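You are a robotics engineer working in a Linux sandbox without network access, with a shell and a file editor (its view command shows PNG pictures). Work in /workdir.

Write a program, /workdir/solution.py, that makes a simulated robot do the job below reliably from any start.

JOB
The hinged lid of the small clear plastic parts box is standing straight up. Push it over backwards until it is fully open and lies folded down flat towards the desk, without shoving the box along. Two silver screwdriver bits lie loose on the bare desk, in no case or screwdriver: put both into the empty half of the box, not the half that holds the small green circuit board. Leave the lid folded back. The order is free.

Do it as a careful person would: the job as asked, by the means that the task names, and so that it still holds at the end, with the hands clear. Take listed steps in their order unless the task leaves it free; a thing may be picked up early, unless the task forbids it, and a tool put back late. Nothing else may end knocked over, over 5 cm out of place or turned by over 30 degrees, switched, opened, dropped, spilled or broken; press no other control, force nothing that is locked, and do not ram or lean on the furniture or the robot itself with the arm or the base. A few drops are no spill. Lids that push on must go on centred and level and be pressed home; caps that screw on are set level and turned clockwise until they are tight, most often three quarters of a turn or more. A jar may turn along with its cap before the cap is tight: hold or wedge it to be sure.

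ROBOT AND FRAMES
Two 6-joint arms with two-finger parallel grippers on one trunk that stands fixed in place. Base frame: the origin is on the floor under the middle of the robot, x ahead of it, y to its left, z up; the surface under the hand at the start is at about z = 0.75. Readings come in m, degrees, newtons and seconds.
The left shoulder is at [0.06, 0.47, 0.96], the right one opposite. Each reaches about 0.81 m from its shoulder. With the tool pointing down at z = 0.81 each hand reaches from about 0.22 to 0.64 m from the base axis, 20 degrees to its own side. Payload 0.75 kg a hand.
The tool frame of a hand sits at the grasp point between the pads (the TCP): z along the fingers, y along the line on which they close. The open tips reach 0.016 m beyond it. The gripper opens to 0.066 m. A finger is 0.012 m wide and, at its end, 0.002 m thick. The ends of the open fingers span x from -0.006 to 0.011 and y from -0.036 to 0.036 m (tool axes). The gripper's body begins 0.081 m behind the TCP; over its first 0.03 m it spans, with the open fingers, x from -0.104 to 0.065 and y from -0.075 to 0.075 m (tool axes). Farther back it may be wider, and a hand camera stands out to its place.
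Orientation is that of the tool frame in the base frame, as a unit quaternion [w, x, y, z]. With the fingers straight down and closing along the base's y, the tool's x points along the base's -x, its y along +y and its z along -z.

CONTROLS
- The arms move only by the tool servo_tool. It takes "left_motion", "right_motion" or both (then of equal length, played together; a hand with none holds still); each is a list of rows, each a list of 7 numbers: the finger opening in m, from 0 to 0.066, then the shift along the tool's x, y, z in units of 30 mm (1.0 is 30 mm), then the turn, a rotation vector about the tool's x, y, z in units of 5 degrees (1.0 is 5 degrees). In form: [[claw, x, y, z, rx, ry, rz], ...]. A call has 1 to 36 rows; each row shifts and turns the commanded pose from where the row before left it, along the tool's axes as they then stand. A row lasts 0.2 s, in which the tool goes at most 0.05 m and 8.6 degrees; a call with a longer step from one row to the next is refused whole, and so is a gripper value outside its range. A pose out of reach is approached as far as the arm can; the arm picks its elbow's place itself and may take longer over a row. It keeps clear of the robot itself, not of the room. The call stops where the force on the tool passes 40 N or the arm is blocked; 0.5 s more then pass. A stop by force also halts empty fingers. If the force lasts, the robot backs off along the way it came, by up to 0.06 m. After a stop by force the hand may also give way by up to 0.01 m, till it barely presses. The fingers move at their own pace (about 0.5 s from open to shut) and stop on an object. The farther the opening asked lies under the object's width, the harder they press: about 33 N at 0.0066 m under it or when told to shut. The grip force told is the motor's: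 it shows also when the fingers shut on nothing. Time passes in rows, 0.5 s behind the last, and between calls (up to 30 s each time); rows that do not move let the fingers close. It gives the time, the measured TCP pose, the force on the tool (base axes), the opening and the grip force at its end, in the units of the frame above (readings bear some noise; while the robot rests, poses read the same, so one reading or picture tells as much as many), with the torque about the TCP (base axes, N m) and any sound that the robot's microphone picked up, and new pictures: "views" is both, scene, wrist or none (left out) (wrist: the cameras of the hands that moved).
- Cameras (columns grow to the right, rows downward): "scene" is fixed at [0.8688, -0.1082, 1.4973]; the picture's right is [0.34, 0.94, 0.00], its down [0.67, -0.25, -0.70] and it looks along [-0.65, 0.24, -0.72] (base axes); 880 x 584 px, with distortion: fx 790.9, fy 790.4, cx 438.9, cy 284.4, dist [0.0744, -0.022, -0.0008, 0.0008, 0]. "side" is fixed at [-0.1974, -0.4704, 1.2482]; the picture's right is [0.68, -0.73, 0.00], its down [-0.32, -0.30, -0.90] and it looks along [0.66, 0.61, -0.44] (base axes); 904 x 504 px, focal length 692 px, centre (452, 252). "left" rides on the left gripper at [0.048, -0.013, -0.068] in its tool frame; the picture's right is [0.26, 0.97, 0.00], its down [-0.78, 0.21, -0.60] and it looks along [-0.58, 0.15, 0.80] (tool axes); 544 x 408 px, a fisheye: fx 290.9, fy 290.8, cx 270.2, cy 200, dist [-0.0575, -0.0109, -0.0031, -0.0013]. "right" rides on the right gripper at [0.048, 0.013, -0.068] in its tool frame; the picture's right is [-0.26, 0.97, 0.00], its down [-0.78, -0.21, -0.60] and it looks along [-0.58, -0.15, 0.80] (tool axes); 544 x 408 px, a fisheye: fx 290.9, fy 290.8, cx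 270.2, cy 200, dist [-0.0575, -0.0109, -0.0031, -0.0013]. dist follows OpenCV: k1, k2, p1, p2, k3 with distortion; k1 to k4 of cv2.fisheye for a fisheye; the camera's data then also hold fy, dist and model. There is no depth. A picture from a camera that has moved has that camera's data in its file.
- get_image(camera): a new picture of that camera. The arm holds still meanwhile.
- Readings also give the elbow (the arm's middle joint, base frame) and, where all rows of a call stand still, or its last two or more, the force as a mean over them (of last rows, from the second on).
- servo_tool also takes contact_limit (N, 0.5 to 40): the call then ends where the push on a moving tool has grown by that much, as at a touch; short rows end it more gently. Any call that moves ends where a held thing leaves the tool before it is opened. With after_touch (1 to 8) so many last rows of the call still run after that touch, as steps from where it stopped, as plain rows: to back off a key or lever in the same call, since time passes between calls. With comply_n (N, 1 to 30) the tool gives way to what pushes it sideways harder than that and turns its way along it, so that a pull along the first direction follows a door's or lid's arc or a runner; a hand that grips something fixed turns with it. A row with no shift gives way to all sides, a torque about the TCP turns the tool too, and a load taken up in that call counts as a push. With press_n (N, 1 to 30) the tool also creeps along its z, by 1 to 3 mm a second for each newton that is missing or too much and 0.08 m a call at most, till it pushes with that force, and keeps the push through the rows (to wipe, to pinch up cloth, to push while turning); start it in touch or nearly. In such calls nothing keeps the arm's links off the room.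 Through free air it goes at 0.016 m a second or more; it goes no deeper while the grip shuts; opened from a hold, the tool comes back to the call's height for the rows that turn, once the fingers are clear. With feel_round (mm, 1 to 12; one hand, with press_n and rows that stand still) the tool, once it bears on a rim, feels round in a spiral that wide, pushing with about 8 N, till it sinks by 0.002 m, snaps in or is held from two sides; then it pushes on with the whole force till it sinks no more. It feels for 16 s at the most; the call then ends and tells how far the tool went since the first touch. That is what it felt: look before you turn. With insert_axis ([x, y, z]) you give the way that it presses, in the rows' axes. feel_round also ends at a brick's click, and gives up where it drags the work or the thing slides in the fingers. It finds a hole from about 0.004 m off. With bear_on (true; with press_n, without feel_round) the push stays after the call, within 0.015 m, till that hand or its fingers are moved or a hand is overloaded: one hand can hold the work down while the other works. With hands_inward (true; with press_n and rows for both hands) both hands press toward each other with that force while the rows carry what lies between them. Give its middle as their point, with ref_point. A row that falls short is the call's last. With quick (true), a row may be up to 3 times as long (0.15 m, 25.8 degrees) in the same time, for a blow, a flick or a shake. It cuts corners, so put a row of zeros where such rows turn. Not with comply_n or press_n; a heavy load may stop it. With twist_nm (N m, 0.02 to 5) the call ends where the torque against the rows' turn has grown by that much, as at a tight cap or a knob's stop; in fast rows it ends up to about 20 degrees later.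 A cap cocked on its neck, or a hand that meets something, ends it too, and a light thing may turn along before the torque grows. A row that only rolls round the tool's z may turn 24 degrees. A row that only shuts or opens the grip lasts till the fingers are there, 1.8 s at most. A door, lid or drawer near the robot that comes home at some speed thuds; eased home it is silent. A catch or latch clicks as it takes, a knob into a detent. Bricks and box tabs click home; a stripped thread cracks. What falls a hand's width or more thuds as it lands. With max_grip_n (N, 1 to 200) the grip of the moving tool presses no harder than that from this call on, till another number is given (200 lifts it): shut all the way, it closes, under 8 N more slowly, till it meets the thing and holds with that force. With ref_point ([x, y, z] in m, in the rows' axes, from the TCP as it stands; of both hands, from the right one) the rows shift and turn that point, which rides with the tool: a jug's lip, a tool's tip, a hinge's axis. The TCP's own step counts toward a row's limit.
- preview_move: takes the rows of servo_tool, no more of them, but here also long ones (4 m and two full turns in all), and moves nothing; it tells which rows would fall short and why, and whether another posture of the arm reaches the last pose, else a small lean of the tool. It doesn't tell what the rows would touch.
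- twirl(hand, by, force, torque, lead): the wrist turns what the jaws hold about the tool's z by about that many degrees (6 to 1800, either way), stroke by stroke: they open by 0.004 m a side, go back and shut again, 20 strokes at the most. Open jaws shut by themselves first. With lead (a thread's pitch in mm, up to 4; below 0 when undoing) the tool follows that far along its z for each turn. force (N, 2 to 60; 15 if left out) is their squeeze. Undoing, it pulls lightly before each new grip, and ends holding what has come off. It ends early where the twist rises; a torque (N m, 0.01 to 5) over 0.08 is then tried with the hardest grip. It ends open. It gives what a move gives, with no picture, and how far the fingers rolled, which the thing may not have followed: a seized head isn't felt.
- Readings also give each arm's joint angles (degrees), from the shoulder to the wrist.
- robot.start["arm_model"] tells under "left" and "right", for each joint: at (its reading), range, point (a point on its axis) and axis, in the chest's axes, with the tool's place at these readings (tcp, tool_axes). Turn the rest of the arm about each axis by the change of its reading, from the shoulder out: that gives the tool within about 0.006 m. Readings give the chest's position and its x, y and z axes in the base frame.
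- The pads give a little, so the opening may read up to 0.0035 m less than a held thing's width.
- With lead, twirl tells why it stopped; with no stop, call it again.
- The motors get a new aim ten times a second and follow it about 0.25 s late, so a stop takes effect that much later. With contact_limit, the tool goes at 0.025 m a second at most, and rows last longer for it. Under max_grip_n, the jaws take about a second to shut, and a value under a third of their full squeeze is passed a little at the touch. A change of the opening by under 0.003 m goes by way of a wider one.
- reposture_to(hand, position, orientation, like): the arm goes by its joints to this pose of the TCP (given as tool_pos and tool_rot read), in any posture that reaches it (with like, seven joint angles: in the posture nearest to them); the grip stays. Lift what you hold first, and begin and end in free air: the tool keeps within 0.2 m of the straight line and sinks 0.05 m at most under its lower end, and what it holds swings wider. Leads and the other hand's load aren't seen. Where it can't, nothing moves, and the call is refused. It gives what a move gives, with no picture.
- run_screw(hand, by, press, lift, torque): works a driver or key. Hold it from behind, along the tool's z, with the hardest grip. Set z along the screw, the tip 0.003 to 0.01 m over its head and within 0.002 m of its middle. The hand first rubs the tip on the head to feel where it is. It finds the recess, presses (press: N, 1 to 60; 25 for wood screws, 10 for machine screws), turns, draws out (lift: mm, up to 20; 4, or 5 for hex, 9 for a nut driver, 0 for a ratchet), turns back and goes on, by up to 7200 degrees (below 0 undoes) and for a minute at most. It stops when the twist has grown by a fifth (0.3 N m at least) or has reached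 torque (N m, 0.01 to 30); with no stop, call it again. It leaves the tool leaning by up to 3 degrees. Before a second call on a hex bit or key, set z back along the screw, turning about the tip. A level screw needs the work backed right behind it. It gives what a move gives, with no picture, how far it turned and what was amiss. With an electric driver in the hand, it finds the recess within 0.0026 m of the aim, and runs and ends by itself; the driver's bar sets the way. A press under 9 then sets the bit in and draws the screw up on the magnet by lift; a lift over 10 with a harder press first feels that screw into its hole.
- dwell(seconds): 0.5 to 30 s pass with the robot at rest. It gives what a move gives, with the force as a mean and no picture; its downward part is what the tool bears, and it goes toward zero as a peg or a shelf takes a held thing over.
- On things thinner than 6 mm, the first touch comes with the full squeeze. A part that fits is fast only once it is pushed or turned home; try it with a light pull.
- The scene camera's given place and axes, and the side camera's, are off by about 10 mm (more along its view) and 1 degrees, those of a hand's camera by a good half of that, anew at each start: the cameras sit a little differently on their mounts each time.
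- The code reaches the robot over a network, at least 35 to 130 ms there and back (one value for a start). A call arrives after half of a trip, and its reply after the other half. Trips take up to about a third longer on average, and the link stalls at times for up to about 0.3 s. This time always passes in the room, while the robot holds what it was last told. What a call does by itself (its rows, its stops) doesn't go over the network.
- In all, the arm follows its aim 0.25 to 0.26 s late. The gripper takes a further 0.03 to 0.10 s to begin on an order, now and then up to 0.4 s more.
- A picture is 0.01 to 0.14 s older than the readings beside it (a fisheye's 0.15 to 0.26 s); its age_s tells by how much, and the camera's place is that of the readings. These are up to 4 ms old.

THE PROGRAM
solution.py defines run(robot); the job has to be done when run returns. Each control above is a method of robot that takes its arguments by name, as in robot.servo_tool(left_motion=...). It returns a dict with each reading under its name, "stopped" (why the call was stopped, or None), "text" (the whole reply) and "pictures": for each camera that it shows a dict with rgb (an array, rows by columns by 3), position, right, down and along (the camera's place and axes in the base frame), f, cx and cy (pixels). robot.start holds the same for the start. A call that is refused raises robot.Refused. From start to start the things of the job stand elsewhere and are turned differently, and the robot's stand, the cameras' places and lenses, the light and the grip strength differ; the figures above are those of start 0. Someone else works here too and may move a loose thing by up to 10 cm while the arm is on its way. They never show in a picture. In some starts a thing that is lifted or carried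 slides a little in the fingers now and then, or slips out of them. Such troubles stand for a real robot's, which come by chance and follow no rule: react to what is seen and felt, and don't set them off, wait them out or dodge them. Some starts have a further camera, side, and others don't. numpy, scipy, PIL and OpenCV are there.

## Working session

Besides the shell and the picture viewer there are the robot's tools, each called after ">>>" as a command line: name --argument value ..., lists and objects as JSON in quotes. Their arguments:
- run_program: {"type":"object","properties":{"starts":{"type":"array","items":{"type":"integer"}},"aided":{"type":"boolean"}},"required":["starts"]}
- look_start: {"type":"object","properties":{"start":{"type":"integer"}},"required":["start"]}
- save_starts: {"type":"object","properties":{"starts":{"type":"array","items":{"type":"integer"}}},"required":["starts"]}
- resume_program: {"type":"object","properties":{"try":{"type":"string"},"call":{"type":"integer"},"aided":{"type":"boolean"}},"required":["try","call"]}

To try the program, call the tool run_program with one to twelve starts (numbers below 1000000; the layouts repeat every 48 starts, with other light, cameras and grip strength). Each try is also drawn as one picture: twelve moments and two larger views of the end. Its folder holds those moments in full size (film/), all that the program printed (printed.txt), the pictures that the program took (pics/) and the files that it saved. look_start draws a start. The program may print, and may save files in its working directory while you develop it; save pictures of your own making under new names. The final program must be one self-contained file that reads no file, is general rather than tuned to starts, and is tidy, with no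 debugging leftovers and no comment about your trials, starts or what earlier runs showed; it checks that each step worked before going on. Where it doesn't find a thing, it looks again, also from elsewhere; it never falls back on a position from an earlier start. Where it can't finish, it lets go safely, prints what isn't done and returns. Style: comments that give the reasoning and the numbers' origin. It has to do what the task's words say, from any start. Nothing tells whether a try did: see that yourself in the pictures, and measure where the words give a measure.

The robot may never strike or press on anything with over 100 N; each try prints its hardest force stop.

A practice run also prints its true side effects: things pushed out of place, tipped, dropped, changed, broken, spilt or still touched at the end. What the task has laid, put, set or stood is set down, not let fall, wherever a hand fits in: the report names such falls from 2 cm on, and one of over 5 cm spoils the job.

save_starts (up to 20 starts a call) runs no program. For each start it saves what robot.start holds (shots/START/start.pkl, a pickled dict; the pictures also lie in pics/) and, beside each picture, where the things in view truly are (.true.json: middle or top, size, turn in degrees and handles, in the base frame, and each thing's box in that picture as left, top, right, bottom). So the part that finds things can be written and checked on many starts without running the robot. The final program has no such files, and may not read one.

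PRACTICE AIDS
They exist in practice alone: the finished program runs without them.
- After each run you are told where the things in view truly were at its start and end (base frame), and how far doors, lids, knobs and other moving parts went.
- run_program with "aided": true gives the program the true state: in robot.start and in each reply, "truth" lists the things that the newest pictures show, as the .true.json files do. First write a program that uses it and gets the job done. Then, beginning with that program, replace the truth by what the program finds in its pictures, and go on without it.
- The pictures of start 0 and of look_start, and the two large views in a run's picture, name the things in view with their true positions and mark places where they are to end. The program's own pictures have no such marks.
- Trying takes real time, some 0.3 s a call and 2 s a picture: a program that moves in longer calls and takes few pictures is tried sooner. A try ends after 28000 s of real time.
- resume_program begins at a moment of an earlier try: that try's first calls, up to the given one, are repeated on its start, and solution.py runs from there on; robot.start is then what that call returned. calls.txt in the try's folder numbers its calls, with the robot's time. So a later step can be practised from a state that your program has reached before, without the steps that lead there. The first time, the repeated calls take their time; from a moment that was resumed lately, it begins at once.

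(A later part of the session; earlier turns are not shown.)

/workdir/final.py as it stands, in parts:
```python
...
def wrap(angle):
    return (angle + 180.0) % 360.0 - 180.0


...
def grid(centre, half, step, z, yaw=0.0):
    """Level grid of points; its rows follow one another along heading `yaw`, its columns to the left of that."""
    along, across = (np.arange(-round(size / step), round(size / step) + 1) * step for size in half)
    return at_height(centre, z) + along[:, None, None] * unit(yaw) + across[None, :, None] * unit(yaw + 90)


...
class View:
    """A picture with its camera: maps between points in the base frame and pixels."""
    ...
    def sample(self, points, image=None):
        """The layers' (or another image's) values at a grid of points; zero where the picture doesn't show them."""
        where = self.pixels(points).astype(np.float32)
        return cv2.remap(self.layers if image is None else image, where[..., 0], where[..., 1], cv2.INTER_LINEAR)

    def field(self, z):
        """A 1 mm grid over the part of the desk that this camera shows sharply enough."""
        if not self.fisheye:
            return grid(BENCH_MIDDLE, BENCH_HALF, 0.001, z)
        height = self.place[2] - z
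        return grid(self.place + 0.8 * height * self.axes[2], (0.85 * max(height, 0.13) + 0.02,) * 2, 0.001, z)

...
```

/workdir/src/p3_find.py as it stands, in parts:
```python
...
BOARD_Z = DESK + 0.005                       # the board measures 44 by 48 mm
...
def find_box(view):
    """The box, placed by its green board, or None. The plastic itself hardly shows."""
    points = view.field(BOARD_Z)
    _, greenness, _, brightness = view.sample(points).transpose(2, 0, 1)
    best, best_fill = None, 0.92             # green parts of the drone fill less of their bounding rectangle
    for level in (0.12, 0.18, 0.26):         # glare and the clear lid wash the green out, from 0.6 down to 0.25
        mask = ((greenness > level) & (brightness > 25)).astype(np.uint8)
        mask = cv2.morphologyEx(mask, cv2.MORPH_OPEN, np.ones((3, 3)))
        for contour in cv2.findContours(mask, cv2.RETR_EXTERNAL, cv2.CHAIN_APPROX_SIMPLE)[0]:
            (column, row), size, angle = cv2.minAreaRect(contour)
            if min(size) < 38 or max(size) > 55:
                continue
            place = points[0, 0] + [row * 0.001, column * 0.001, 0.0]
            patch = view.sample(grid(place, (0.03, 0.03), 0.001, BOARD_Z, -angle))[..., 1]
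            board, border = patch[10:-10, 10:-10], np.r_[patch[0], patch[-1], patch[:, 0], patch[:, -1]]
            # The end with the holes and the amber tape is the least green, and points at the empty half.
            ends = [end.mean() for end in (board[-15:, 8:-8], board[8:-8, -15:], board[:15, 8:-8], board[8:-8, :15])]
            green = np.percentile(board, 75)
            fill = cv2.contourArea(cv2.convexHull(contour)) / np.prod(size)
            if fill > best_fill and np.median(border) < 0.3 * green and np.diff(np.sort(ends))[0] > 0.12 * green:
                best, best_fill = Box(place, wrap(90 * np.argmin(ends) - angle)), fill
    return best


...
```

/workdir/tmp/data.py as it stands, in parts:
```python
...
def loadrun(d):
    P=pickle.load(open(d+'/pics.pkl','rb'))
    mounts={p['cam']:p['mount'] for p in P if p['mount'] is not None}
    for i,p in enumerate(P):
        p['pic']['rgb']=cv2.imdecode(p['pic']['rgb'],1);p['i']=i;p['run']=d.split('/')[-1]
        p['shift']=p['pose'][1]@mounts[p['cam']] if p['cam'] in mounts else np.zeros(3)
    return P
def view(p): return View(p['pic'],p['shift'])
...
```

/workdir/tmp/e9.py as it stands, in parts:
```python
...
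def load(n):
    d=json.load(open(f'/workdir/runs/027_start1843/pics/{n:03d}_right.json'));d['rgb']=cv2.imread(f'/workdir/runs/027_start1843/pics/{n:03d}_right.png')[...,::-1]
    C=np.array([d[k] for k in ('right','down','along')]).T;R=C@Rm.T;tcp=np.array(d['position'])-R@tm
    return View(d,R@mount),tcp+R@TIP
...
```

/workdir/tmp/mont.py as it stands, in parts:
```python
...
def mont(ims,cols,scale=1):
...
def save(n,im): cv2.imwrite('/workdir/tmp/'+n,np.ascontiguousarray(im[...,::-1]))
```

View /workdir/tmp/a.png

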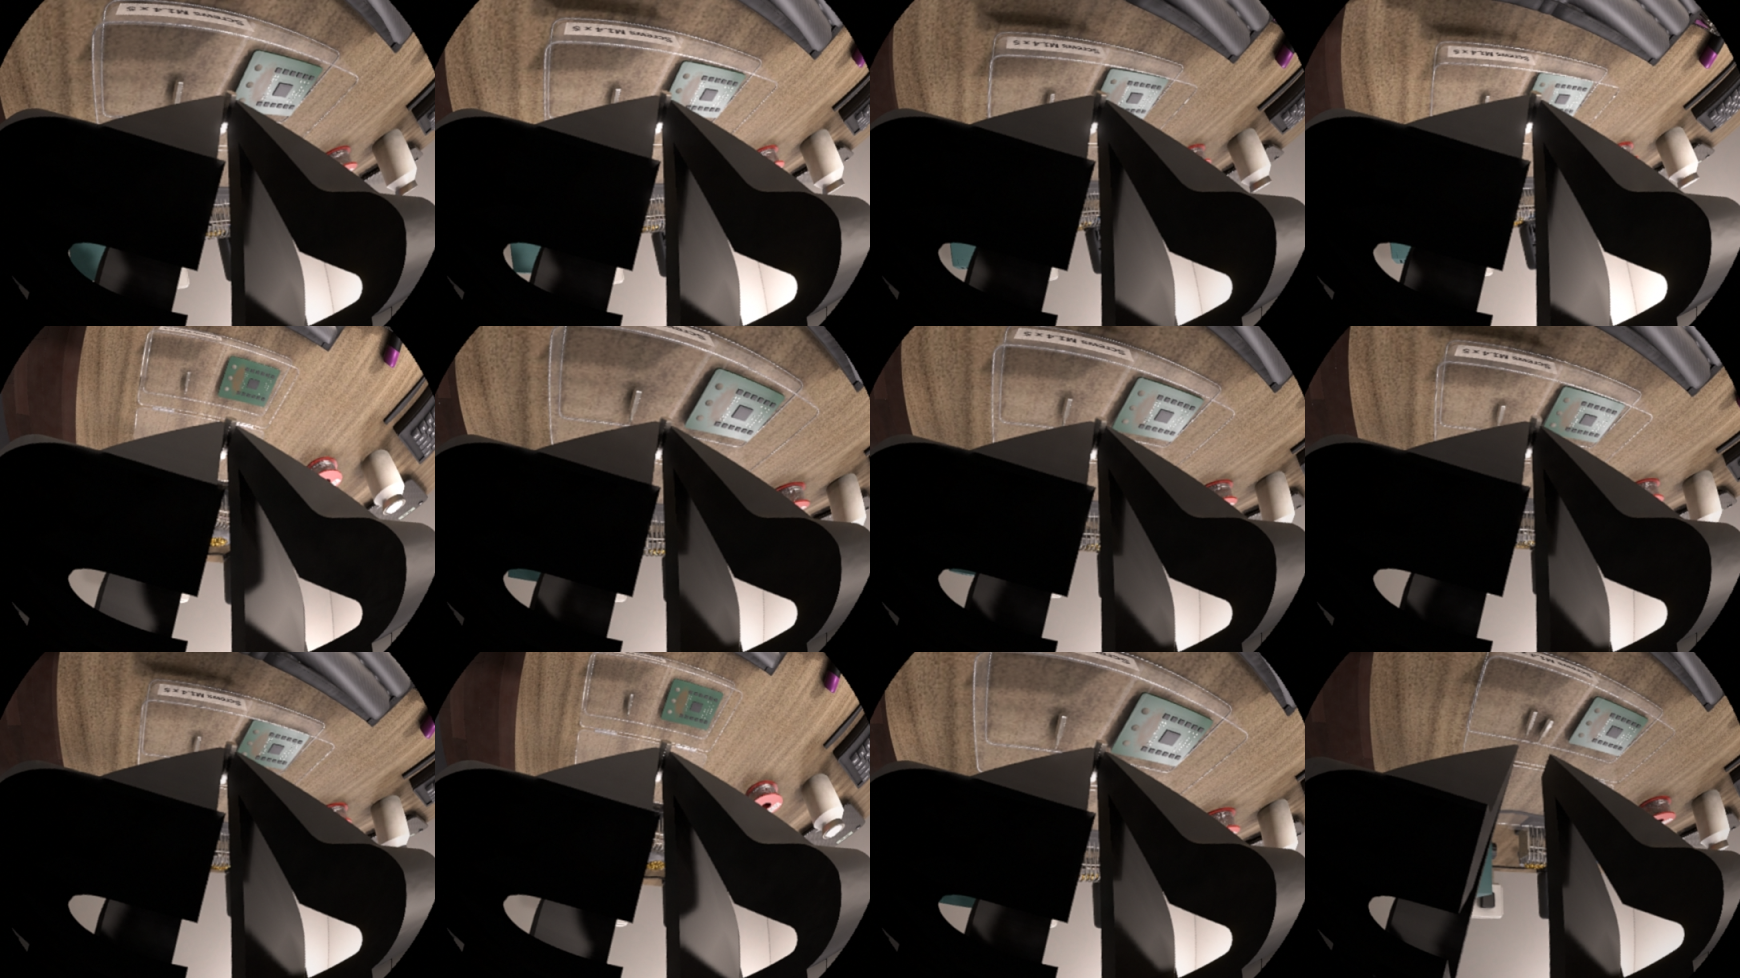

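```bash
cd /workdir/tmp && cat data.py && sed -n 1,120p ../src/p2_view.py
```

```text
import sys;sys.path[:0]=['/workdir/tmp','/workdir/src','/workdir']
from mont import *
from p2_view import *
def load007():
    out=[]
    for s in (7,13,18,25,26,29):
        L=pickle.load(open(f'/workdir/runs/007_start{s}/log.pkl','rb'))
        T={}
        for e in L:
            for t in e['truth']: T.setdefault(t['name']+('*' if 'top' in t and 'box' in t['name'] else ''),t)
        for side in ('left','right'):
            E=[e for e in L if e['side']==side and e['tag']=='survey']
            sh=finger_shift([e['pic'] for e in E],E[-1]['tcp'],E[-1]['axes'])
            for e in L:
                if e['side']==side:
                    e['view']=View(e['pic'],e['axes']@sh);e['s']=s;e['T']=T;out.append(e)
    return out
import glob
def loadrun(d):
    P=pickle.load(open(d+'/pics.pkl','rb'))
    mounts={p['cam']:p['mount'] for p in P if p['mount'] is not None}
    for i,p in enumerate(P):
        p['pic']['rgb']=cv2.imdecode(p['pic']['rgb'],1);p['i']=i;p['run']=d.split('/')[-1]
        p['shift']=p['pose'][1]@mounts[p['cam']] if p['cam'] in mounts else np.zeros(3)
    return P
def view(p): return View(p['pic'],p['shift'])
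def deskof(r):
    import p4_plan as Q
    class R: pass
    P=loadrun('/workdir/runs/'+r);rob=R();rob.start=pickle.load(open('/workdir/shots/0/start.pkl','rb'))
    A={s:Arm(rob,s) for s in ('left','right')}
    for s in A: A[s].tilt=next((p['tilt'] for p in P if p['cam']==s and np.any(p['tilt'])),np.zeros(3))
    S=[p for p in P if p['stack'][-1]=='survey' and p['cam']!='scene'][:16]
    shots=[Q.Shot(A[p['cam']],view(p),p['pose'][0]+p['pose'][1]@TIP,p['pose'][1]) for p in S]
    V=[s.arm.trued(s.view,s.tip) for s in shots]
    box=min([(np.linalg.norm(b.board-v.place),b) for v in V if (b:=Q.find_box(v))],key=lambda x:x[0])[1]
    return P,V,[(s.tip,s.axes) for s in shots],box,Q.Desk(shots,box)
from p1_motion import *
import copy
# ---8<---

BENCH_MIDDLE, BENCH_HALF = np.array([0.47, 0.0, DESK]), (0.32, 0.6)      # all of the desk that a hand can get to

# Outline of a fingertip as the hand camera sees it: outer edge, near corner, far corner, inner edge (tool frame).
FINGER_OUTLINE = np.array([[0.0155, 0.009, -0.009], [0.008, 0.0, 0.016], [-0.002, 0.0, 0.016],
                           [-0.0115, 0.0025, -0.009]])


def grid(centre, half, step, z, yaw=0.0):
    """Level grid of points; its rows follow one another along heading `yaw`, its columns to the left of that."""
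    along, across = (np.arange(-round(size / step), round(size / step) + 1) * step for size in half)
    return at_height(centre, z) + along[:, None, None] * unit(yaw) + across[None, :, None] * unit(yaw + 90)


def colours(rgb):
    """Four layers: how much greyer than the desk a pixel is, how much greener, whether it is bare wood, how bright.

    Ratios of the channels don't change with light and shade, and taking them against the desk's own removes
    the camera's colour cast. In log(red / blue), steel is 0.15 to 0.3 greyer than the wood.
    """
    red, green, blue = np.log(rgb + 6.0).transpose(2, 0, 1)
    warm, yellow = red - blue, green - blue
    clipped = rgb > 250
    brown = (warm > 0.15) & (yellow > 0.35 * warm) & (yellow < 0.95 * warm) & (green > np.log(70)) & ~clipped[..., 0]
    if brown.sum() > 500:                    # lamplight makes grey things brown too, but the wood is the warmest
        brown &= np.abs(warm - np.percentile(warm[brown], 85)) < 0.12
    desk_warm, desk_yellow = (np.median(warm[brown]), np.median(yellow[brown])) if brown.sum() > 500 else (0.4, 0.24)
    less_warm, less_yellow = desk_warm - warm, desk_yellow - yellow
    # Under the lamp red clips first: then green against blue tells (0.6 as strongly); after green, only white does.
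    grey = np.where(clipped[..., 0], np.minimum(less_warm, less_yellow / 0.6), less_warm)
    glare = cv2.medianBlur(rgb[..., 1].astype(np.uint8), 31) > 236
    grey[glare & clipped[..., 1] & ~clipped[..., 2]] = 0.0
    greenness = np.where(clipped[..., 0], 0.0, less_warm - less_yellow)
    grey, greenness = (cv2.GaussianBlur(layer, (0, 0), 0.7) for layer in (grey, greenness))
    wood = (np.abs(grey) < 0.12) & (np.abs(greenness) < 0.1) & (green > np.log(45))
    return np.dstack([grey, greenness, wood, rgb.mean(axis=2)]).astype(np.float32)


class View:
    """A picture with its camera: maps between points in the base frame and pixels."""

    def __init__(self, picture, shift=(0.0, 0.0, 0.0)):
        self.rgb = np.asarray(picture["rgb"], np.float32)
        self.place = np.array(picture["position"]) + shift
        self.axes = Rotation.from_matrix([picture["right"], picture["down"], picture["along"]]).as_matrix()
        self.focal = np.array([picture["f"], picture.get("fy", picture["f"])])
        self.centre = np.array([picture["cx"], picture["cy"]])
        self.fisheye = picture.get("model") == "fisheye"
        self.dist = np.r_[picture.get("dist", []), np.zeros(5)]
        self.layers = colours(self.rgb)

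    def pixels(self, points):
        """Where points show. Those far off the lens's axis, where its formula folds over, go off the picture."""
        x, y, z = np.moveaxis((np.asarray(points) - self.place) @ self.axes.T, -1, 0)
        radius = np.hypot(x, y) + 1e-9
        angle, d = np.arctan2(radius, z), self.dist
        if self.fisheye:
            bent = angle * np.polyval([d[3], d[2], d[1], d[0], 1.0], angle ** 2)
            flat, seen = np.stack([x, y], -1) * (bent / radius)[..., None], angle < 1.0
        else:
            x, y = x / z, y / z
            r2 = x * x + y * y
            gain = np.polyval([d[4], d[1], d[0], 1.0], r2)
            flat = np.stack([x * gain + 2 * d[2] * x * y + d[3] * (r2 + 2 * x * x),
                             y * gain + 2 * d[3] * x * y + d[2] * (r2 + 2 * y * y)], -1)
            seen = angle < 0.9
        return np.where(seen[..., None], flat * self.focal + self.centre, -100.0)

    def sample(self, points, image=None):
        """The layers' (or another image's) values at a grid of points; zero where the picture doesn't show them."""
        where = self.pixels(points).astype(np.float32)
        return cv2.remap(self.layers if image is None else image, where[..., 0], where[..., 1], cv2.INTER_LINEAR)

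    def field(self, z):
        """A 1 mm grid over the part of the desk that this camera shows sharply enough."""
        if not self.fisheye:
            return grid(BENCH_MIDDLE, BENCH_HALF, 0.001, z)
        height = self.place[2] - z
        return grid(self.place + 0.8 * height * self.axes[2], (0.85 * max(height, 0.13) + 0.02,) * 2, 0.001, z)

    def shows(self, points, tip, axes):
        """Whether points are in the picture, and seen in front of the hand's open fingertips or between them."""
        x, y, _ = np.moveaxis((self.at_level(points, tip[2]) - tip) @ axes, -1, 0)
        framed = self.sample(points, np.ones_like(self.rgb[..., 0])) > 0.99
        return framed & ((x > 0.014) | (np.abs(y) < OPEN / 2 - 0.008))

    def turned(self, pivot, turn):
        """The same picture, its camera turned about a point."""
        view = copy.copy(self)
        view.place, view.axes = pivot + turn.apply(self.place - pivot), turn.apply(self.axes)
        return view

    def at_level(self, points, z):
        """Where the lines of sight to points cross the height z."""
        return self.place + (points - self.place) * (z - self.place[2]) / (points[..., 2:] - self.place[2])


def finger_shift(pictures, tcp, axes):
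    """How far the hand camera sits from its given place (tool frame), found from the open fingertips.

    The camera's mount is off by some 5 mm, more than a bit is wide. The fingers stay put in its pictures
    while the desk passes behind them, so in the brightest value of each pixel they alone are dark.
    """
    view = View(pictures[-1])
    bright = np.log(np.max([np.mean(picture["rgb"], axis=2) for picture in pictures], axis=0) + 20.0)
    apexes, found = [], []
    for side in (-1.0, 1.0):
        outline = tcp + (FINGER_OUTLINE + [0.0, OPEN / 2, 0.0]) * [1.0, side, 1.0] @ axes.T
        corners = view.pixels(outline)
        wedge = np.zeros((101, 101), np.uint8)
        cv2.fillPoly(wedge, [np.round((corners - corners[1] + 50) * 16).astype(np.int32)], 1, shift=4)
        rim = cv2.morphologyEx(wedge, cv2.MORPH_GRADIENT, cv2.getStructuringElement(cv2.MORPH_ELLIPSE, (7, 7)))
        rim = rim * (np.hypot(*np.mgrid[-50:51, -50:51]) < 30)
        inside, outside = rim * wedge, rim * (1 - wedge)
        contrast = cv2.filter2D(bright, -1, outside / outside.sum() - inside / inside.sum())
        rows, columns = np.indices(contrast.shape)
        contrast[np.hypot(columns - corners[1, 0], rows - corners[1, 1]) > 55] = -1.0
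```

```bash
cd /workdir/tmp && cat > e10.py <<'EOF'
from data import *
import json,p3_find as F
from p3_find import *
def loadp(run,n,side):
    d=json.load(open(f'/workdir/runs/{run}/pics/{n:03d}_{side}.json'));d['rgb']=cv2.imread(f'/workdir/runs/{run}/pics/{n:03d}_{side}.png')[...,::-1]
    return View(d)
def dbg(view,levels=(0.06,0.09,0.12,0.18,0.26)):
    points = view.field(BOARD_Z)
    _, greenness, _, brightness = view.sample(points).transpose(2, 0, 1)
    for level in levels:
        mask = ((greenness > level) & (brightness > 25)).astype(np.uint8)
        mask = cv2.morphologyEx(mask, cv2.MORPH_OPEN, np.ones((3, 3)))
        for contour in cv2.findContours(mask, cv2.RETR_EXTERNAL, cv2.CHAIN_APPROX_SIMPLE)[0]:
            (column, row), size, angle = cv2.minAreaRect(contour)
            if min(size) < 28 or max(size) > 65: continue
            place = points[0, 0] + [row * 0.001, column * 0.001, 0.0]
            patch = view.sample(grid(place, (0.03, 0.03), 0.001, BOARD_Z, -angle))[..., 1]
            board, border = patch[10:-10, 10:-10], np.r_[patch[0], patch[-1], patch[:, 0], patch[:, -1]]
            ends = [end.mean() for end in (board[-15:, 8:-8], board[8:-8, -15:], board[:15, 8:-8], board[8:-8, :15])]
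            green = np.percentile(board, 75)
            fill = cv2.contourArea(cv2.convexHull(contour)) / np.prod(size)
            print('   ',level,np.round(size),place.round(3),'fill %.2f green %.2f border %.2f'%(fill,green,np.median(border)),np.round(ends,2),'gap %.2f'%(np.diff(np.sort(ends))[0]/green),round(wrap(90 * np.argmin(ends) - angle)))
    return greenness
if __name__=='__main__':
    ims=[]
    for n in (162,164,167,169,173,175,178,180,182,186,188,191,193,195,199,201):
        v=loadp('029_start408',n,'left');b=find_box(v)
        print(n,None if b is None else (b.board.round(3),round(b.yaw)))
        g=dbg(v); ims.append(cv2.resize(np.clip(g*600,0,255).astype(np.uint8),(300,300)))
    save('a.png',mont(ims,6))
EOF
python e10.py
```

```text
162 None
    0.09 [60. 59.] [ 0.458 -0.094  0.755] fill 0.87 green 0.20 border 0.06 [0.17 0.2  0.2  0.14] gap 0.15 -171
    0.12 [62. 56.] [ 0.457 -0.093  0.755] fill 0.86 green 0.20 border 0.06 [0.16 0.19 0.2  0.14] gap 0.14 -173
    0.18 [59. 41.] [ 0.456 -0.087  0.755] fill 0.91 green 0.23 border 0.06 [0.15 0.2  0.23 0.14] gap 0.05 -174
164 None
    0.09 [60. 62.] [ 0.458 -0.093  0.755] fill 0.82 green 0.19 border 0.08 [0.16 0.19 0.19 0.14] gap 0.09 -171
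    0.12 [59. 58.] [ 0.458 -0.094  0.755] fill 0.80 green 0.19 border 0.08 [0.16 0.19 0.18 0.14] gap 0.09 -171
    0.18 [56. 42.] [ 0.456 -0.088  0.755] fill 0.89 green 0.21 border 0.07 [0.15 0.18 0.2  0.14] gap 0.05 -172
167 None
    0.09 [63. 56.] [ 0.456 -0.094  0.755] fill 0.75 green 0.19 border 0.07 [0.13 0.18 0.19 0.13] gap 0.03 -176
    0.12 [61. 55.] [ 0.456 -0.094  0.755] fill 0.70 green 0.19 border 0.07 [0.13 0.18 0.19 0.13] gap 0.03 -175
    0.18 [33. 29.] [ 0.465 -0.095  0.755] fill 0.90 green 0.19 border 0.07 [0.16 0.18 0.19 0.16] gap 0.02 -172
169 None
    0.09 [63. 53.] [ 0.456 -0.095  0.755] fill 0.74 green 0.19 border 0.08 [0.12 0.18 0.19 0.12] gap 0.01 -176
    0.09 [64. 46.] [ 0.449 -0.158  0.755] fill 0.83 green 0.10 border 0.09 [0.07 0.09 0.09 0.09] gap 0.19 -9
    0.12 [61. 51.] [ 0.456 -0.095  0.755] fill 0.68 green 0.19 border 0.08 [0.12 0.18 0.19 0.12] gap 0.02 -175
173 (array([ 0.458, -0.087,  0.755]), -171)
    0.06 [59. 52.] [ 0.46  -0.087  0.755] fill 0.94 green 0.38 border 0.03 [0.32 0.35 0.34 0.16] gap 0.41 -172
    0.09 [55. 51.] [ 0.459 -0.087  0.755] fill 0.95 green 0.38 border 0.03 [0.31 0.35 0.33 0.16] gap 0.39 -172
    0.09 [28. 48.] [ 0.395 -0.222  0.755] fill 0.91 green 0.09 border 0.09 [0.09 0.09 0.09 0.09] gap 0.03 0
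    0.12 [53. 51.] [ 0.458 -0.087  0.755] fill 0.96 green 0.38 border 0.03 [0.31 0.34 0.32 0.16] gap 0.39 -171
    0.18 [53. 49.] [ 0.458 -0.087  0.755] fill 0.96 green 0.38 border 0.03 [0.31 0.34 0.33 0.16] gap 0.38 -172
    0.26 [51. 48.] [ 0.458 -0.087  0.755] fill 0.96 green 0.38 border 0.03 [0.31 0.34 0.32 0.16] gap 0.37 -171
175 None
    0.06 [62. 57.] [ 0.458 -0.091  0.755] fill 0.94 green 0.21 border 0.04 [0.17 0.19 0.2  0.14] gap 0.17 -173
    0.06 [41. 64.] [ 0.425 -0.177  0.755] fill 0.66 green 0.07 border 0.07 [0.07 0.06 0.07 0.06] gap 0.05 8
    0.06 [60. 39.] [ 0.395 -0.159  0.755] fill 0.81 green 0.07 border 0.06 [0.06 0.06 0.06 0.07] gap 0.02 154
    0.09 [61. 55.] [ 0.457 -0.091  0.755] fill 0.92 green 0.21 border 0.04 [0.17 0.19 0.2  0.14] gap 0.16 -173
    0.12 [60. 54.] [ 0.457 -0.09   0.755] fill 0.93 green 0.21 border 0.04 [0.17 0.2  0.2  0.14] gap 0.15 -173
    0.18 [56. 52.] [ 0.456 -0.09   0.755] fill 0.95 green 0.21 border 0.05 [0.17 0.19 0.2  0.14] gap 0.13 -172
178 None
    0.09 [60. 55.] [ 0.458 -0.09   0.755] fill 0.94 green 0.20 border 0.07 [0.18 0.19 0.19 0.14] gap 0.18 -173
    0.12 [59. 54.] [ 0.457 -0.09   0.755] fill 0.93 green 0.20 border 0.08 [0.18 0.19 0.19 0.14] gap 0.17 -173
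    0.18 [33. 30.] [ 0.467 -0.089  0.755] fill 0.92 green 0.20 border 0.05 [0.19 0.17 0.2  0.17] gap 0.02 -167
    0.18 [56. 53.] [ 0.456 -0.089  0.755] fill 0.94 green 0.20 border 0.06 [0.17 0.18 0.19 0.14] gap 0.14 -171
180 None
    0.09 [60. 57.] [ 0.458 -0.09   0.755] fill 0.90 green 0.21 border 0.06 [0.19 0.19 0.19 0.14] gap 0.20 -173
    0.12 [59. 56.] [ 0.457 -0.09   0.755] fill 0.90 green 0.21 border 0.06 [0.19 0.19 0.19 0.15] gap 0.20 -173
    0.18 [55. 54.] [ 0.457 -0.091  0.755] fill 0.91 green 0.21 border 0.06 [0.19 0.18 0.19 0.15] gap 0.18 -171
182 None
    0.09 [61. 56.] [ 0.458 -0.092  0.755] fill 0.91 green 0.22 border 0.07 [0.2  0.19 0.2  0.15] gap 0.23 -174
    0.12 [58. 55.] [ 0.458 -0.092  0.755] fill 0.87 green 0.22 border 0.06 [0.2  0.19 0.19 0.15] gap 0.22 -172
    0.18 [54. 54.] [ 0.457 -0.092  0.755] fill 0.86 green 0.22 border 0.07 [0.2  0.19 0.19 0.15] gap 0.19 -171
186 (array([ 0.458, -0.087,  0.755]), -172)
    0.06 [57. 28.] [ 0.492 -0.006  0.755] fill 0.56 green 0.12 border 0.00 [0.03 0.1  0.07 0.06] gap 0.23 -50
    0.06 [59. 52.] [ 0.46  -0.087  0.755] fill 0.93 green 0.37 border 0.03 [0.32 0.34 0.34 0.16] gap 0.41 -173
    0.09 [55. 51.] [ 0.459 -0.087  0.755] fill 0.96 green 0.37 border 0.03 [0.31 0.33 0.33 0.16] gap 0.39 -172
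    0.12 [54. 50.] [ 0.459 -0.087  0.755] fill 0.95 green 0.38 border 0.03 [0.3  0.33 0.32 0.16] gap 0.38 -172
    0.18 [52. 49.] [ 0.458 -0.087  0.755] fill 0.96 green 0.38 border 0.03 [0.3  0.33 0.32 0.16] gap 0.38 -171
    0.26 [51. 48.] [ 0.458 -0.087  0.755] fill 0.97 green 0.38 border 0.03 [0.3  0.33 0.32 0.16] gap 0.36 -172
188 None
    0.06 [61. 60.] [ 0.458 -0.092  0.755] fill 0.94 green 0.20 border 0.05 [0.18 0.18 0.18 0.14] gap 0.20 -171
    0.09 [60. 55.] [ 0.457 -0.09   0.755] fill 0.94 green 0.20 border 0.05 [0.17 0.19 0.19 0.14] gap 0.16 -173
    0.12 [60. 54.] [ 0.457 -0.09   0.755] fill 0.93 green 0.20 border 0.05 [0.17 0.19 0.19 0.14] gap 0.16 -173
    0.18 [55. 53.] [ 0.455 -0.089  0.755] fill 0.95 green 0.20 border 0.06 [0.17 0.18 0.19 0.14] gap 0.12 -172
191 None
    0.09 [60. 58.] [ 0.457 -0.089  0.755] fill 0.91 green 0.21 border 0.07 [0.18 0.18 0.19 0.14] gap 0.18 -172
    0.12 [58. 55.] [ 0.457 -0.09   0.755] fill 0.92 green 0.21 border 0.07 [0.19 0.18 0.19 0.14] gap 0.20 -172
    0.18 [56. 53.] [ 0.456 -0.09   0.755] fill 0.93 green 0.21 border 0.07 [0.18 0.18 0.19 0.15] gap 0.17 -172
193 None
    0.09 [60. 57.] [ 0.458 -0.091  0.755] fill 0.88 green 0.21 border 0.07 [0.19 0.19 0.19 0.14] gap 0.23 -173
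    0.12 [59. 56.] [ 0.458 -0.091  0.755] fill 0.87 green 0.21 border 0.07 [0.19 0.19 0.19 0.14] gap 0.22 -173
    0.18 [55. 54.] [ 0.456 -0.091  0.755] fill 0.88 green 0.22 border 0.07 [0.19 0.19 0.19 0.15] gap 0.20 -171
195 None
    0.09 [60. 56.] [ 0.458 -0.092  0.755] fill 0.87 green 0.23 border 0.06 [0.2  0.2  0.2  0.15] gap 0.24 -173
    0.12 [58. 55.] [ 0.457 -0.092  0.755] fill 0.83 green 0.23 border 0.06 [0.2  0.2  0.2  0.15] gap 0.23 -172
    0.18 [54. 54.] [ 0.457 -0.092  0.755] fill 0.82 green 0.23 border 0.07 [0.2  0.2  0.2  0.15] gap 0.21 -171
199 (array([ 0.458, -0.087,  0.755]), -171)
    0.06 [42. 32.] [0.487 0.002 0.755] fill 0.55 green 0.12 border 0.00 [0.08 0.11 0.01 0.02] gap 0.14 94
    0.06 [58. 52.] [ 0.461 -0.087  0.755] fill 0.93 green 0.37 border 0.03 [0.31 0.34 0.33 0.16] gap 0.41 -172
    0.09 [39. 30.] [0.487 0.002 0.755] fill 0.57 green 0.12 border 0.00 [0.08 0.11 0.01 0.03] gap 0.17 95
    0.09 [55. 51.] [ 0.459 -0.087  0.755] fill 0.95 green 0.37 border 0.03 [0.3  0.33 0.32 0.16] gap 0.39 -172
    0.12 [54. 50.] [ 0.459 -0.087  0.755] fill 0.96 green 0.37 border 0.03 [0.3  0.33 0.32 0.16] gap 0.38 -172
    0.18 [52. 49.] [ 0.459 -0.087  0.755] fill 0.96 green 0.37 border 0.03 [0.3  0.33 0.32 0.16] gap 0.37 -171
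    0.26 [51. 48.] [ 0.458 -0.087  0.755] fill 0.96 green 0.37 border 0.03 [0.29 0.33 0.31 0.16] gap 0.36 -171
201 None
    0.06 [62. 57.] [ 0.457 -0.091  0.755] fill 0.94 green 0.20 border 0.04 [0.17 0.19 0.19 0.14] gap 0.17 -173
    0.06 [40. 47.] [ 0.389 -0.172  0.755] fill 0.71 green 0.08 border 0.07 [0.08 0.06 0.06 0.1 ] gap 0.01 46
    0.09 [61. 54.] [ 0.457 -0.09   0.755] fill 0.93 green 0.21 border 0.04 [0.17 0.19 0.2  0.14] gap 0.16 -173
    0.12 [60. 54.] [ 0.457 -0.09   0.755] fill 0.93 green 0.21 border 0.04 [0.17 0.19 0.2  0.14] gap 0.16 -173
    0.18 [56. 52.] [ 0.456 -0.089  0.755] fill 0.95 green 0.21 border 0.05 [0.16 0.19 0.2  0.14] gap 0.13 -172
```

View /workdir/tmp/a.png

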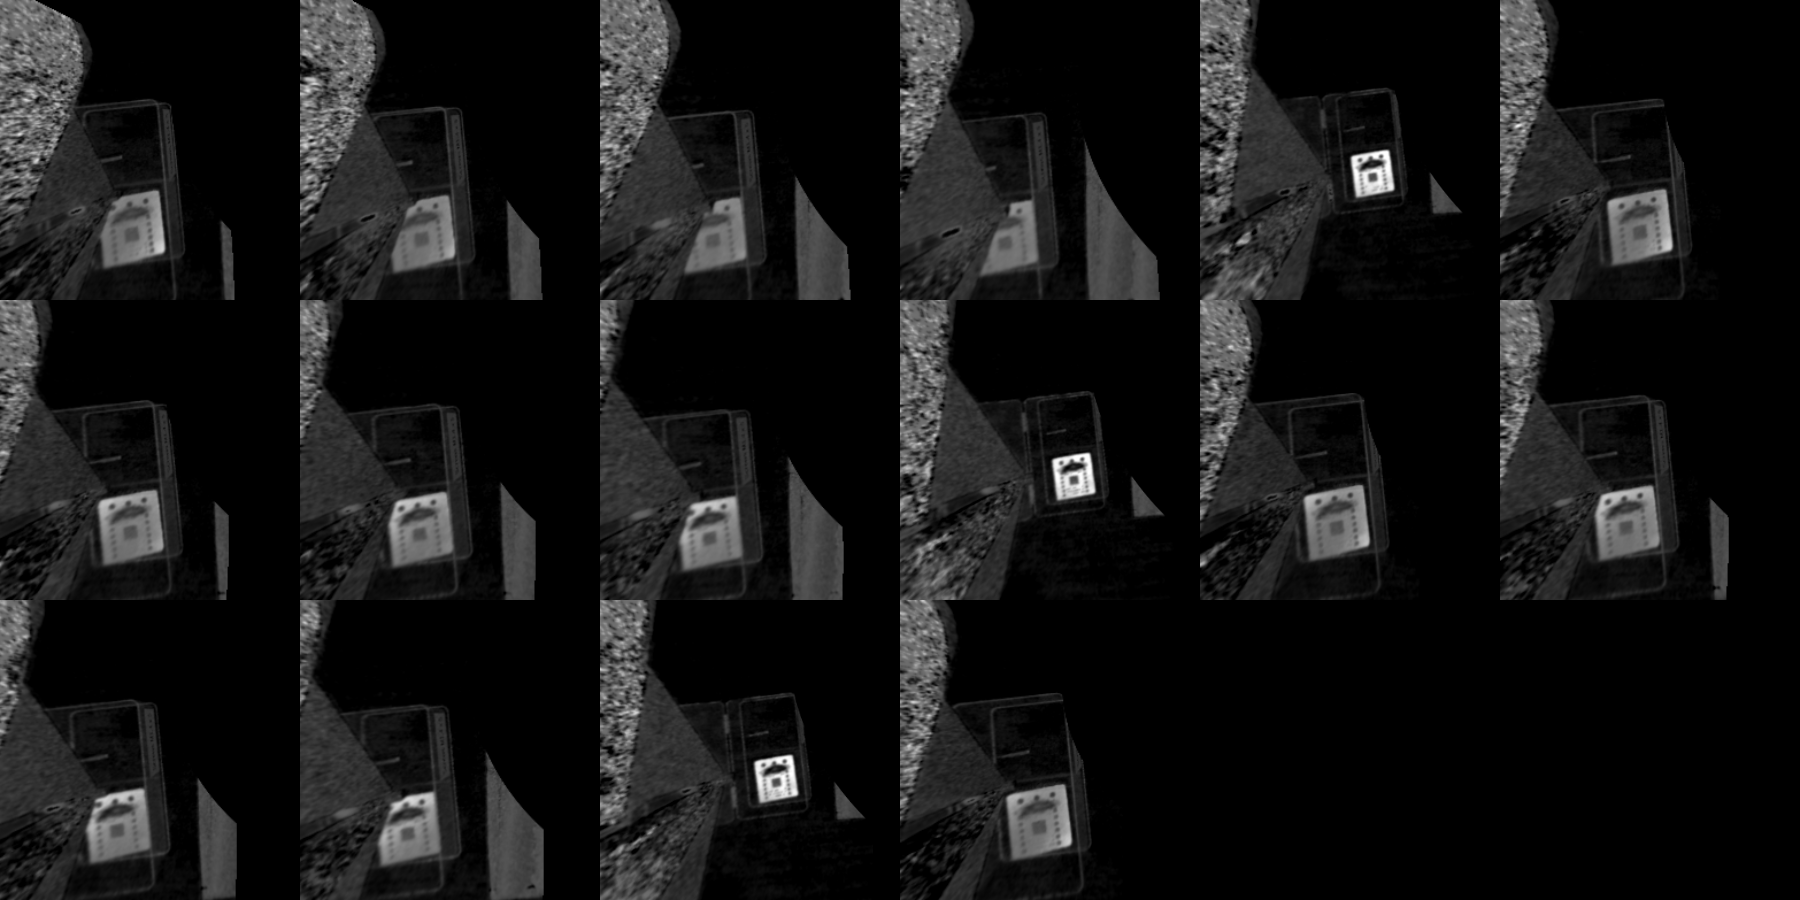

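```bash
cd /workdir/tmp && nproc && ls ../runs | sed 's/_.*//' | uniq -c | tail -14 && cat > e11.py <<'EOF'
from data import *
import p3_find as F, inspect as I, glob
from multiprocessing import Pool
src=I.getsource(F.find_box)
ns=dict(vars(F));exec(src.replace('max(size) > 55','max(size) > 61'),ns);wide=ns['find_box']
def one(d):
    cv2.setNumThreads(1)
    try:P=loadrun(d)
    except Exception as e: return []
    out=[]
    for p in P:
        v=view(p);a=F.find_box(v);b=wide(v)
        out.append((d.split('/')[-1],p['i'],p['cam'],[s for s in p['stack'] if s not in('look','step','attempt','work')][-2:],None if a is None else (*a.board[:2],a.yaw),None if b is None else (*b.board[:2],b.yaw)))
    return out
if __name__=='__main__':
    D=sorted(d for d in glob.glob('/workdir/runs/02[1-5]_*') if glob.glob(d+'/pics.pkl'))
    print(len(D))
    with Pool(4) as pool: R=pool.map(one,D,1)
    pickle.dump(R,open('e11.pkl','wb'))
EOF
time python e11.py
```

```text
2
      8 016
      8 017
     10 018
      8 019
      8 020
     12 021
      1 022
      5 023
     10 024
      6 025
     12 026
     12 027
      1 028
     12 029
34
real	0m38.229s
user	1m12.574s
sys	0m2.203s
```

```bash
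cd /workdir/tmp && cat > e12.py <<'EOF'
import pickle,numpy as np,collections
R=pickle.load(open('e11.pkl','rb'))
C=collections.Counter()
for run in R:
    ok=[r[4] for r in run if r[4] is not None]
    if not ok: continue
    for k,r in enumerate(run):
        near=[q[4] for q in run[max(0,k-12):k+12] if q[4] is not None] or ok
        med=np.median(np.array(near)[:,:2],axis=0)
        C[(r[3][-1],r[4] is not None,r[5] is not None)]+=1
        if r[5] is not None and (r[4] is None or np.hypot(r[4][0]-r[5][0],r[4][1]-r[5][1])>0.002 or abs((r[4][2]-r[5][2]+180)%360-180)>3):
            print(r[0],r[1],r[2],r[3],None if r[4] is None else np.round(r[4],3),np.round(r[5],3),'dist from others %.0f mm'%(1000*np.hypot(*(np.array(r[5][:2])-med))), 'yaw others',np.round(near[0][2]))
        if r[3][-1]=='box_from_close' and r[5] is None: print('  still none',r[:3])
for k in sorted(C): print(k,C[k])
EOF
python e12.py
```

```text
024_start289 72 left ['deliver', 'put_in_box'] None [ 4.28000e-01 -1.15000e-01 -1.76424e+02] dist from others 10 mm yaw others -176.0
024_start289 74 left ['deliver', 'put_in_box'] None [ 4.2800e-01 -1.1500e-01 -1.7366e+02] dist from others 8 mm yaw others -176.0
  still none ('025_start154', 60, 'left')
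  still none ('025_start289', 60, 'left')
025_start289 62 left ['put_in_box', 'look_inside'] None [ 4.32000e-01 -1.17000e-01 -1.72875e+02] dist from others 9 mm yaw others -177.0
  still none ('025_start311', 32, 'left')
  still none ('025_start311', 33, 'left')
  still none ('025_start311', 34, 'left')
  still none ('025_start311', 35, 'left')
  still none ('025_start48', 47, 'left')
  still none ('025_start48', 48, 'left')
  still none ('025_start48', 49, 'left')
  still none ('025_start48', 50, 'left')
('bit_behind_lid', False, False) 62
('bit_behind_lid', True, True) 118
('box_from_afar', False, False) 1
('box_from_close', False, False) 10
('box_from_close', True, True) 15
('fetch', False, False) 75
('fetch', True, True) 28
('inspect', False, False) 1
('inspect', True, True) 354
('look_inside', False, True) 1
('look_inside', True, True) 64
('pick', False, False) 234
('pick', True, True) 20
('put_in_box', False, False) 4
('put_in_box', False, True) 2
('put_in_box', True, True) 65
('straddle', False, False) 105
('straddle', True, True) 1
('survey', False, False) 562
('survey', True, True) 142
```

```bash
cd /workdir/tmp && python -c "
from data import *
ims=[]
for r,ns in (('025_start154',(60,61)),('025_start289',(60,61)),('025_start311',(32,35)),('025_start48',(47,50))):
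    P=loadrun('/workdir/runs/'+r)
    ims+=[P[n]['pic']['rgb'][:260] for n in ns]
save('a.png',mont(ims,4,0.8))
"; cat ../src/p4_plan.py | sed -n '/^def plan_place/,/^def plan_stopover/p'; cat ../build.py
```

```text
def plan_place(arm, desk, box, taken):
    """In the empty half, beside what lies there. Facing across the hinge keeps the board in the hand's view.

    The hand's error changes as it rolls, so it rather keeps the heading from which it has seen the box.
    """
    options, facing = [], yaw_and_lean(arm.axes)[0]
    for u in (0.02, 0.025, 0.038, 0.043):    # off the middle, so that the fingers fit in beside the first bit
        crowding = sum((max(0.014 - abs(other - u), 0.0) / 0.004) ** 2 for other in taken)
        for v in (-0.044, -0.038, -0.032):
            tip = box.point(u, v, FLOOR_Z + 0.004)
            for yaw in (box.yaw + 90, box.yaw - 90):
                cost = crowding + abs(wrap(yaw - facing)) / 180 + u / 0.03       # filled from the divider outwards
                options += [Pose(tip, yaw, lean, cost + (pitch / 14) ** 2 + (roll / 14) ** 2)
                            for lean, pitch, roll in leans(yaw, range(-32, 33, 4), range(-32, 33, 4))
                            if np.hypot(pitch, roll) < 35]
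    return best_pose(arm, options, 0.011, desk, lambda points: box.clearance(points, LID_FLAT))


def plan_stopover(giver, taker, desk, box, lid):
import sys
HEAD='''"""Folds the parts box's lid back and puts the two loose screwdriver bits into the box's empty half.

Everything is found in the hand cameras' pictures: the box by its green board, the bits as steel-grey strips on
bare wood. The program looks, does the next thing that is still to be done, checks it, and looks again.
"""
import copy
from collections import namedtuple

import cv2
import numpy as np
from scipy.ndimage import binary_opening, distance_transform_edt, gaussian_filter1d, map_coordinates, maximum_filter1d
from scipy.optimize import least_squares
from scipy.sparse import coo_matrix
from scipy.sparse.csgraph import dijkstra
from scipy.spatial.transform import Rotation
'''
parts=[('p1_motion','Motion'),('p2_view','Pictures'),('p3_find','Finding the box, the lid and the bits'),('p4_plan','Planning'),('p5_job','The job')]
out=HEAD
for name,title in parts:
    s=open(f'/workdir/src/{name}.py').read()
    s=s.split('# ---8<---\n')[1] if '---8<---' in s else s.split('import Rotation\n')[1]
    out+=('\n' if name=='p1_motion' else '\n\n')+f'# ==== {title}\n\n'+s.strip('\n')+'\n'
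open('/workdir/final.py','w').write(out)
if 'dev' in sys.argv: open('/workdir/solution.py','w').write("import sys;sys.path.insert(0,'/workdir/src')\nfrom dev import run\n")
else: open('/workdir/solution.py','w').write(out)
```

View /workdir/tmp/a.png

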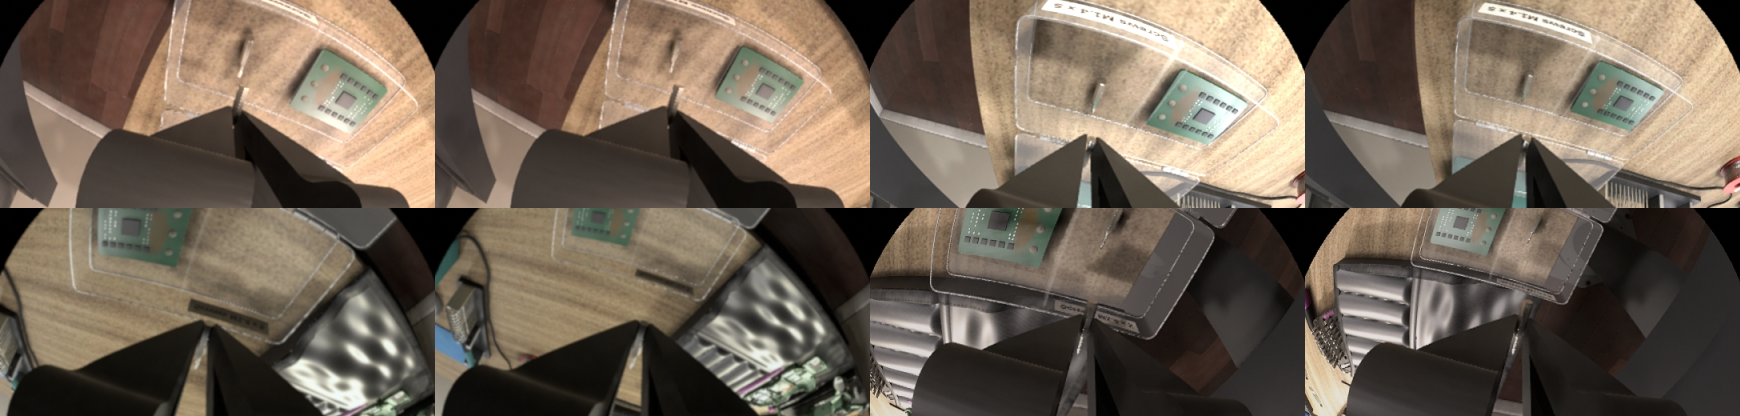

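```bash
cd /workdir/tmp && python -c "
from e10 import *
for r,ns in (('025_start154',(60,61)),('025_start289',(60,61))):
    P=loadrun('/workdir/runs/'+r)
    for n in ns:
        v=view(P[n]);print(r,n,round(v.place[2],3));dbg(v,(0.12,0.18,0.26))
"; grep -n "CARRY" ../src/p1_motion.py | head -3
```

```text
025_start154 60 0.854
    0.12 [50. 47.] [ 0.388 -0.105  0.755] fill 0.96 green 0.26 border 0.03 [0.15 0.23 0.25 0.14] gap 0.05 -161
    0.18 [48. 45.] [ 0.387 -0.104  0.755] fill 0.92 green 0.27 border 0.03 [0.15 0.23 0.25 0.14] gap 0.05 -160
025_start154 61 0.872
    0.12 [50. 47.] [ 0.388 -0.105  0.755] fill 0.96 green 0.27 border 0.04 [0.19 0.23 0.25 0.15] gap 0.15 -161
    0.18 [48. 46.] [ 0.387 -0.105  0.755] fill 0.97 green 0.27 border 0.05 [0.19 0.23 0.25 0.15] gap 0.14 -162
    0.26 [46. 44.] [ 0.387 -0.104  0.755] fill 0.63 green 0.28 border 0.04 [0.18 0.23 0.25 0.16] gap 0.10 -162
025_start289 60 0.838
    0.12 [57. 55.] [ 0.43  -0.117  0.755] fill 0.91 green 0.24 border 0.01 [0.22 0.18 0.18 0.13] gap 0.22 -176
    0.18 [54. 55.] [ 0.429 -0.117  0.755] fill 0.81 green 0.23 border 0.01 [0.21 0.18 0.18 0.13] gap 0.20 -174
    0.26 [31. 62.] [ 0.422 -0.134  0.755] fill 0.58 green 0.28 border 0.02 [0.2  0.19 0.19 0.15] gap 0.15 -124
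025_start289 61 0.853
    0.12 [54. 53.] [ 0.427 -0.115  0.755] fill 0.94 green 0.30 border 0.02 [0.27 0.25 0.23 0.15] gap 0.28 -176
    0.18 [53. 53.] [ 0.427 -0.115  0.755] fill 0.93 green 0.30 border 0.02 [0.26 0.25 0.23 0.15] gap 0.28 -175
    0.26 [51. 52.] [ 0.426 -0.114  0.755] fill 0.82 green 0.30 border 0.03 [0.26 0.25 0.23 0.15] gap 0.26 -176
```

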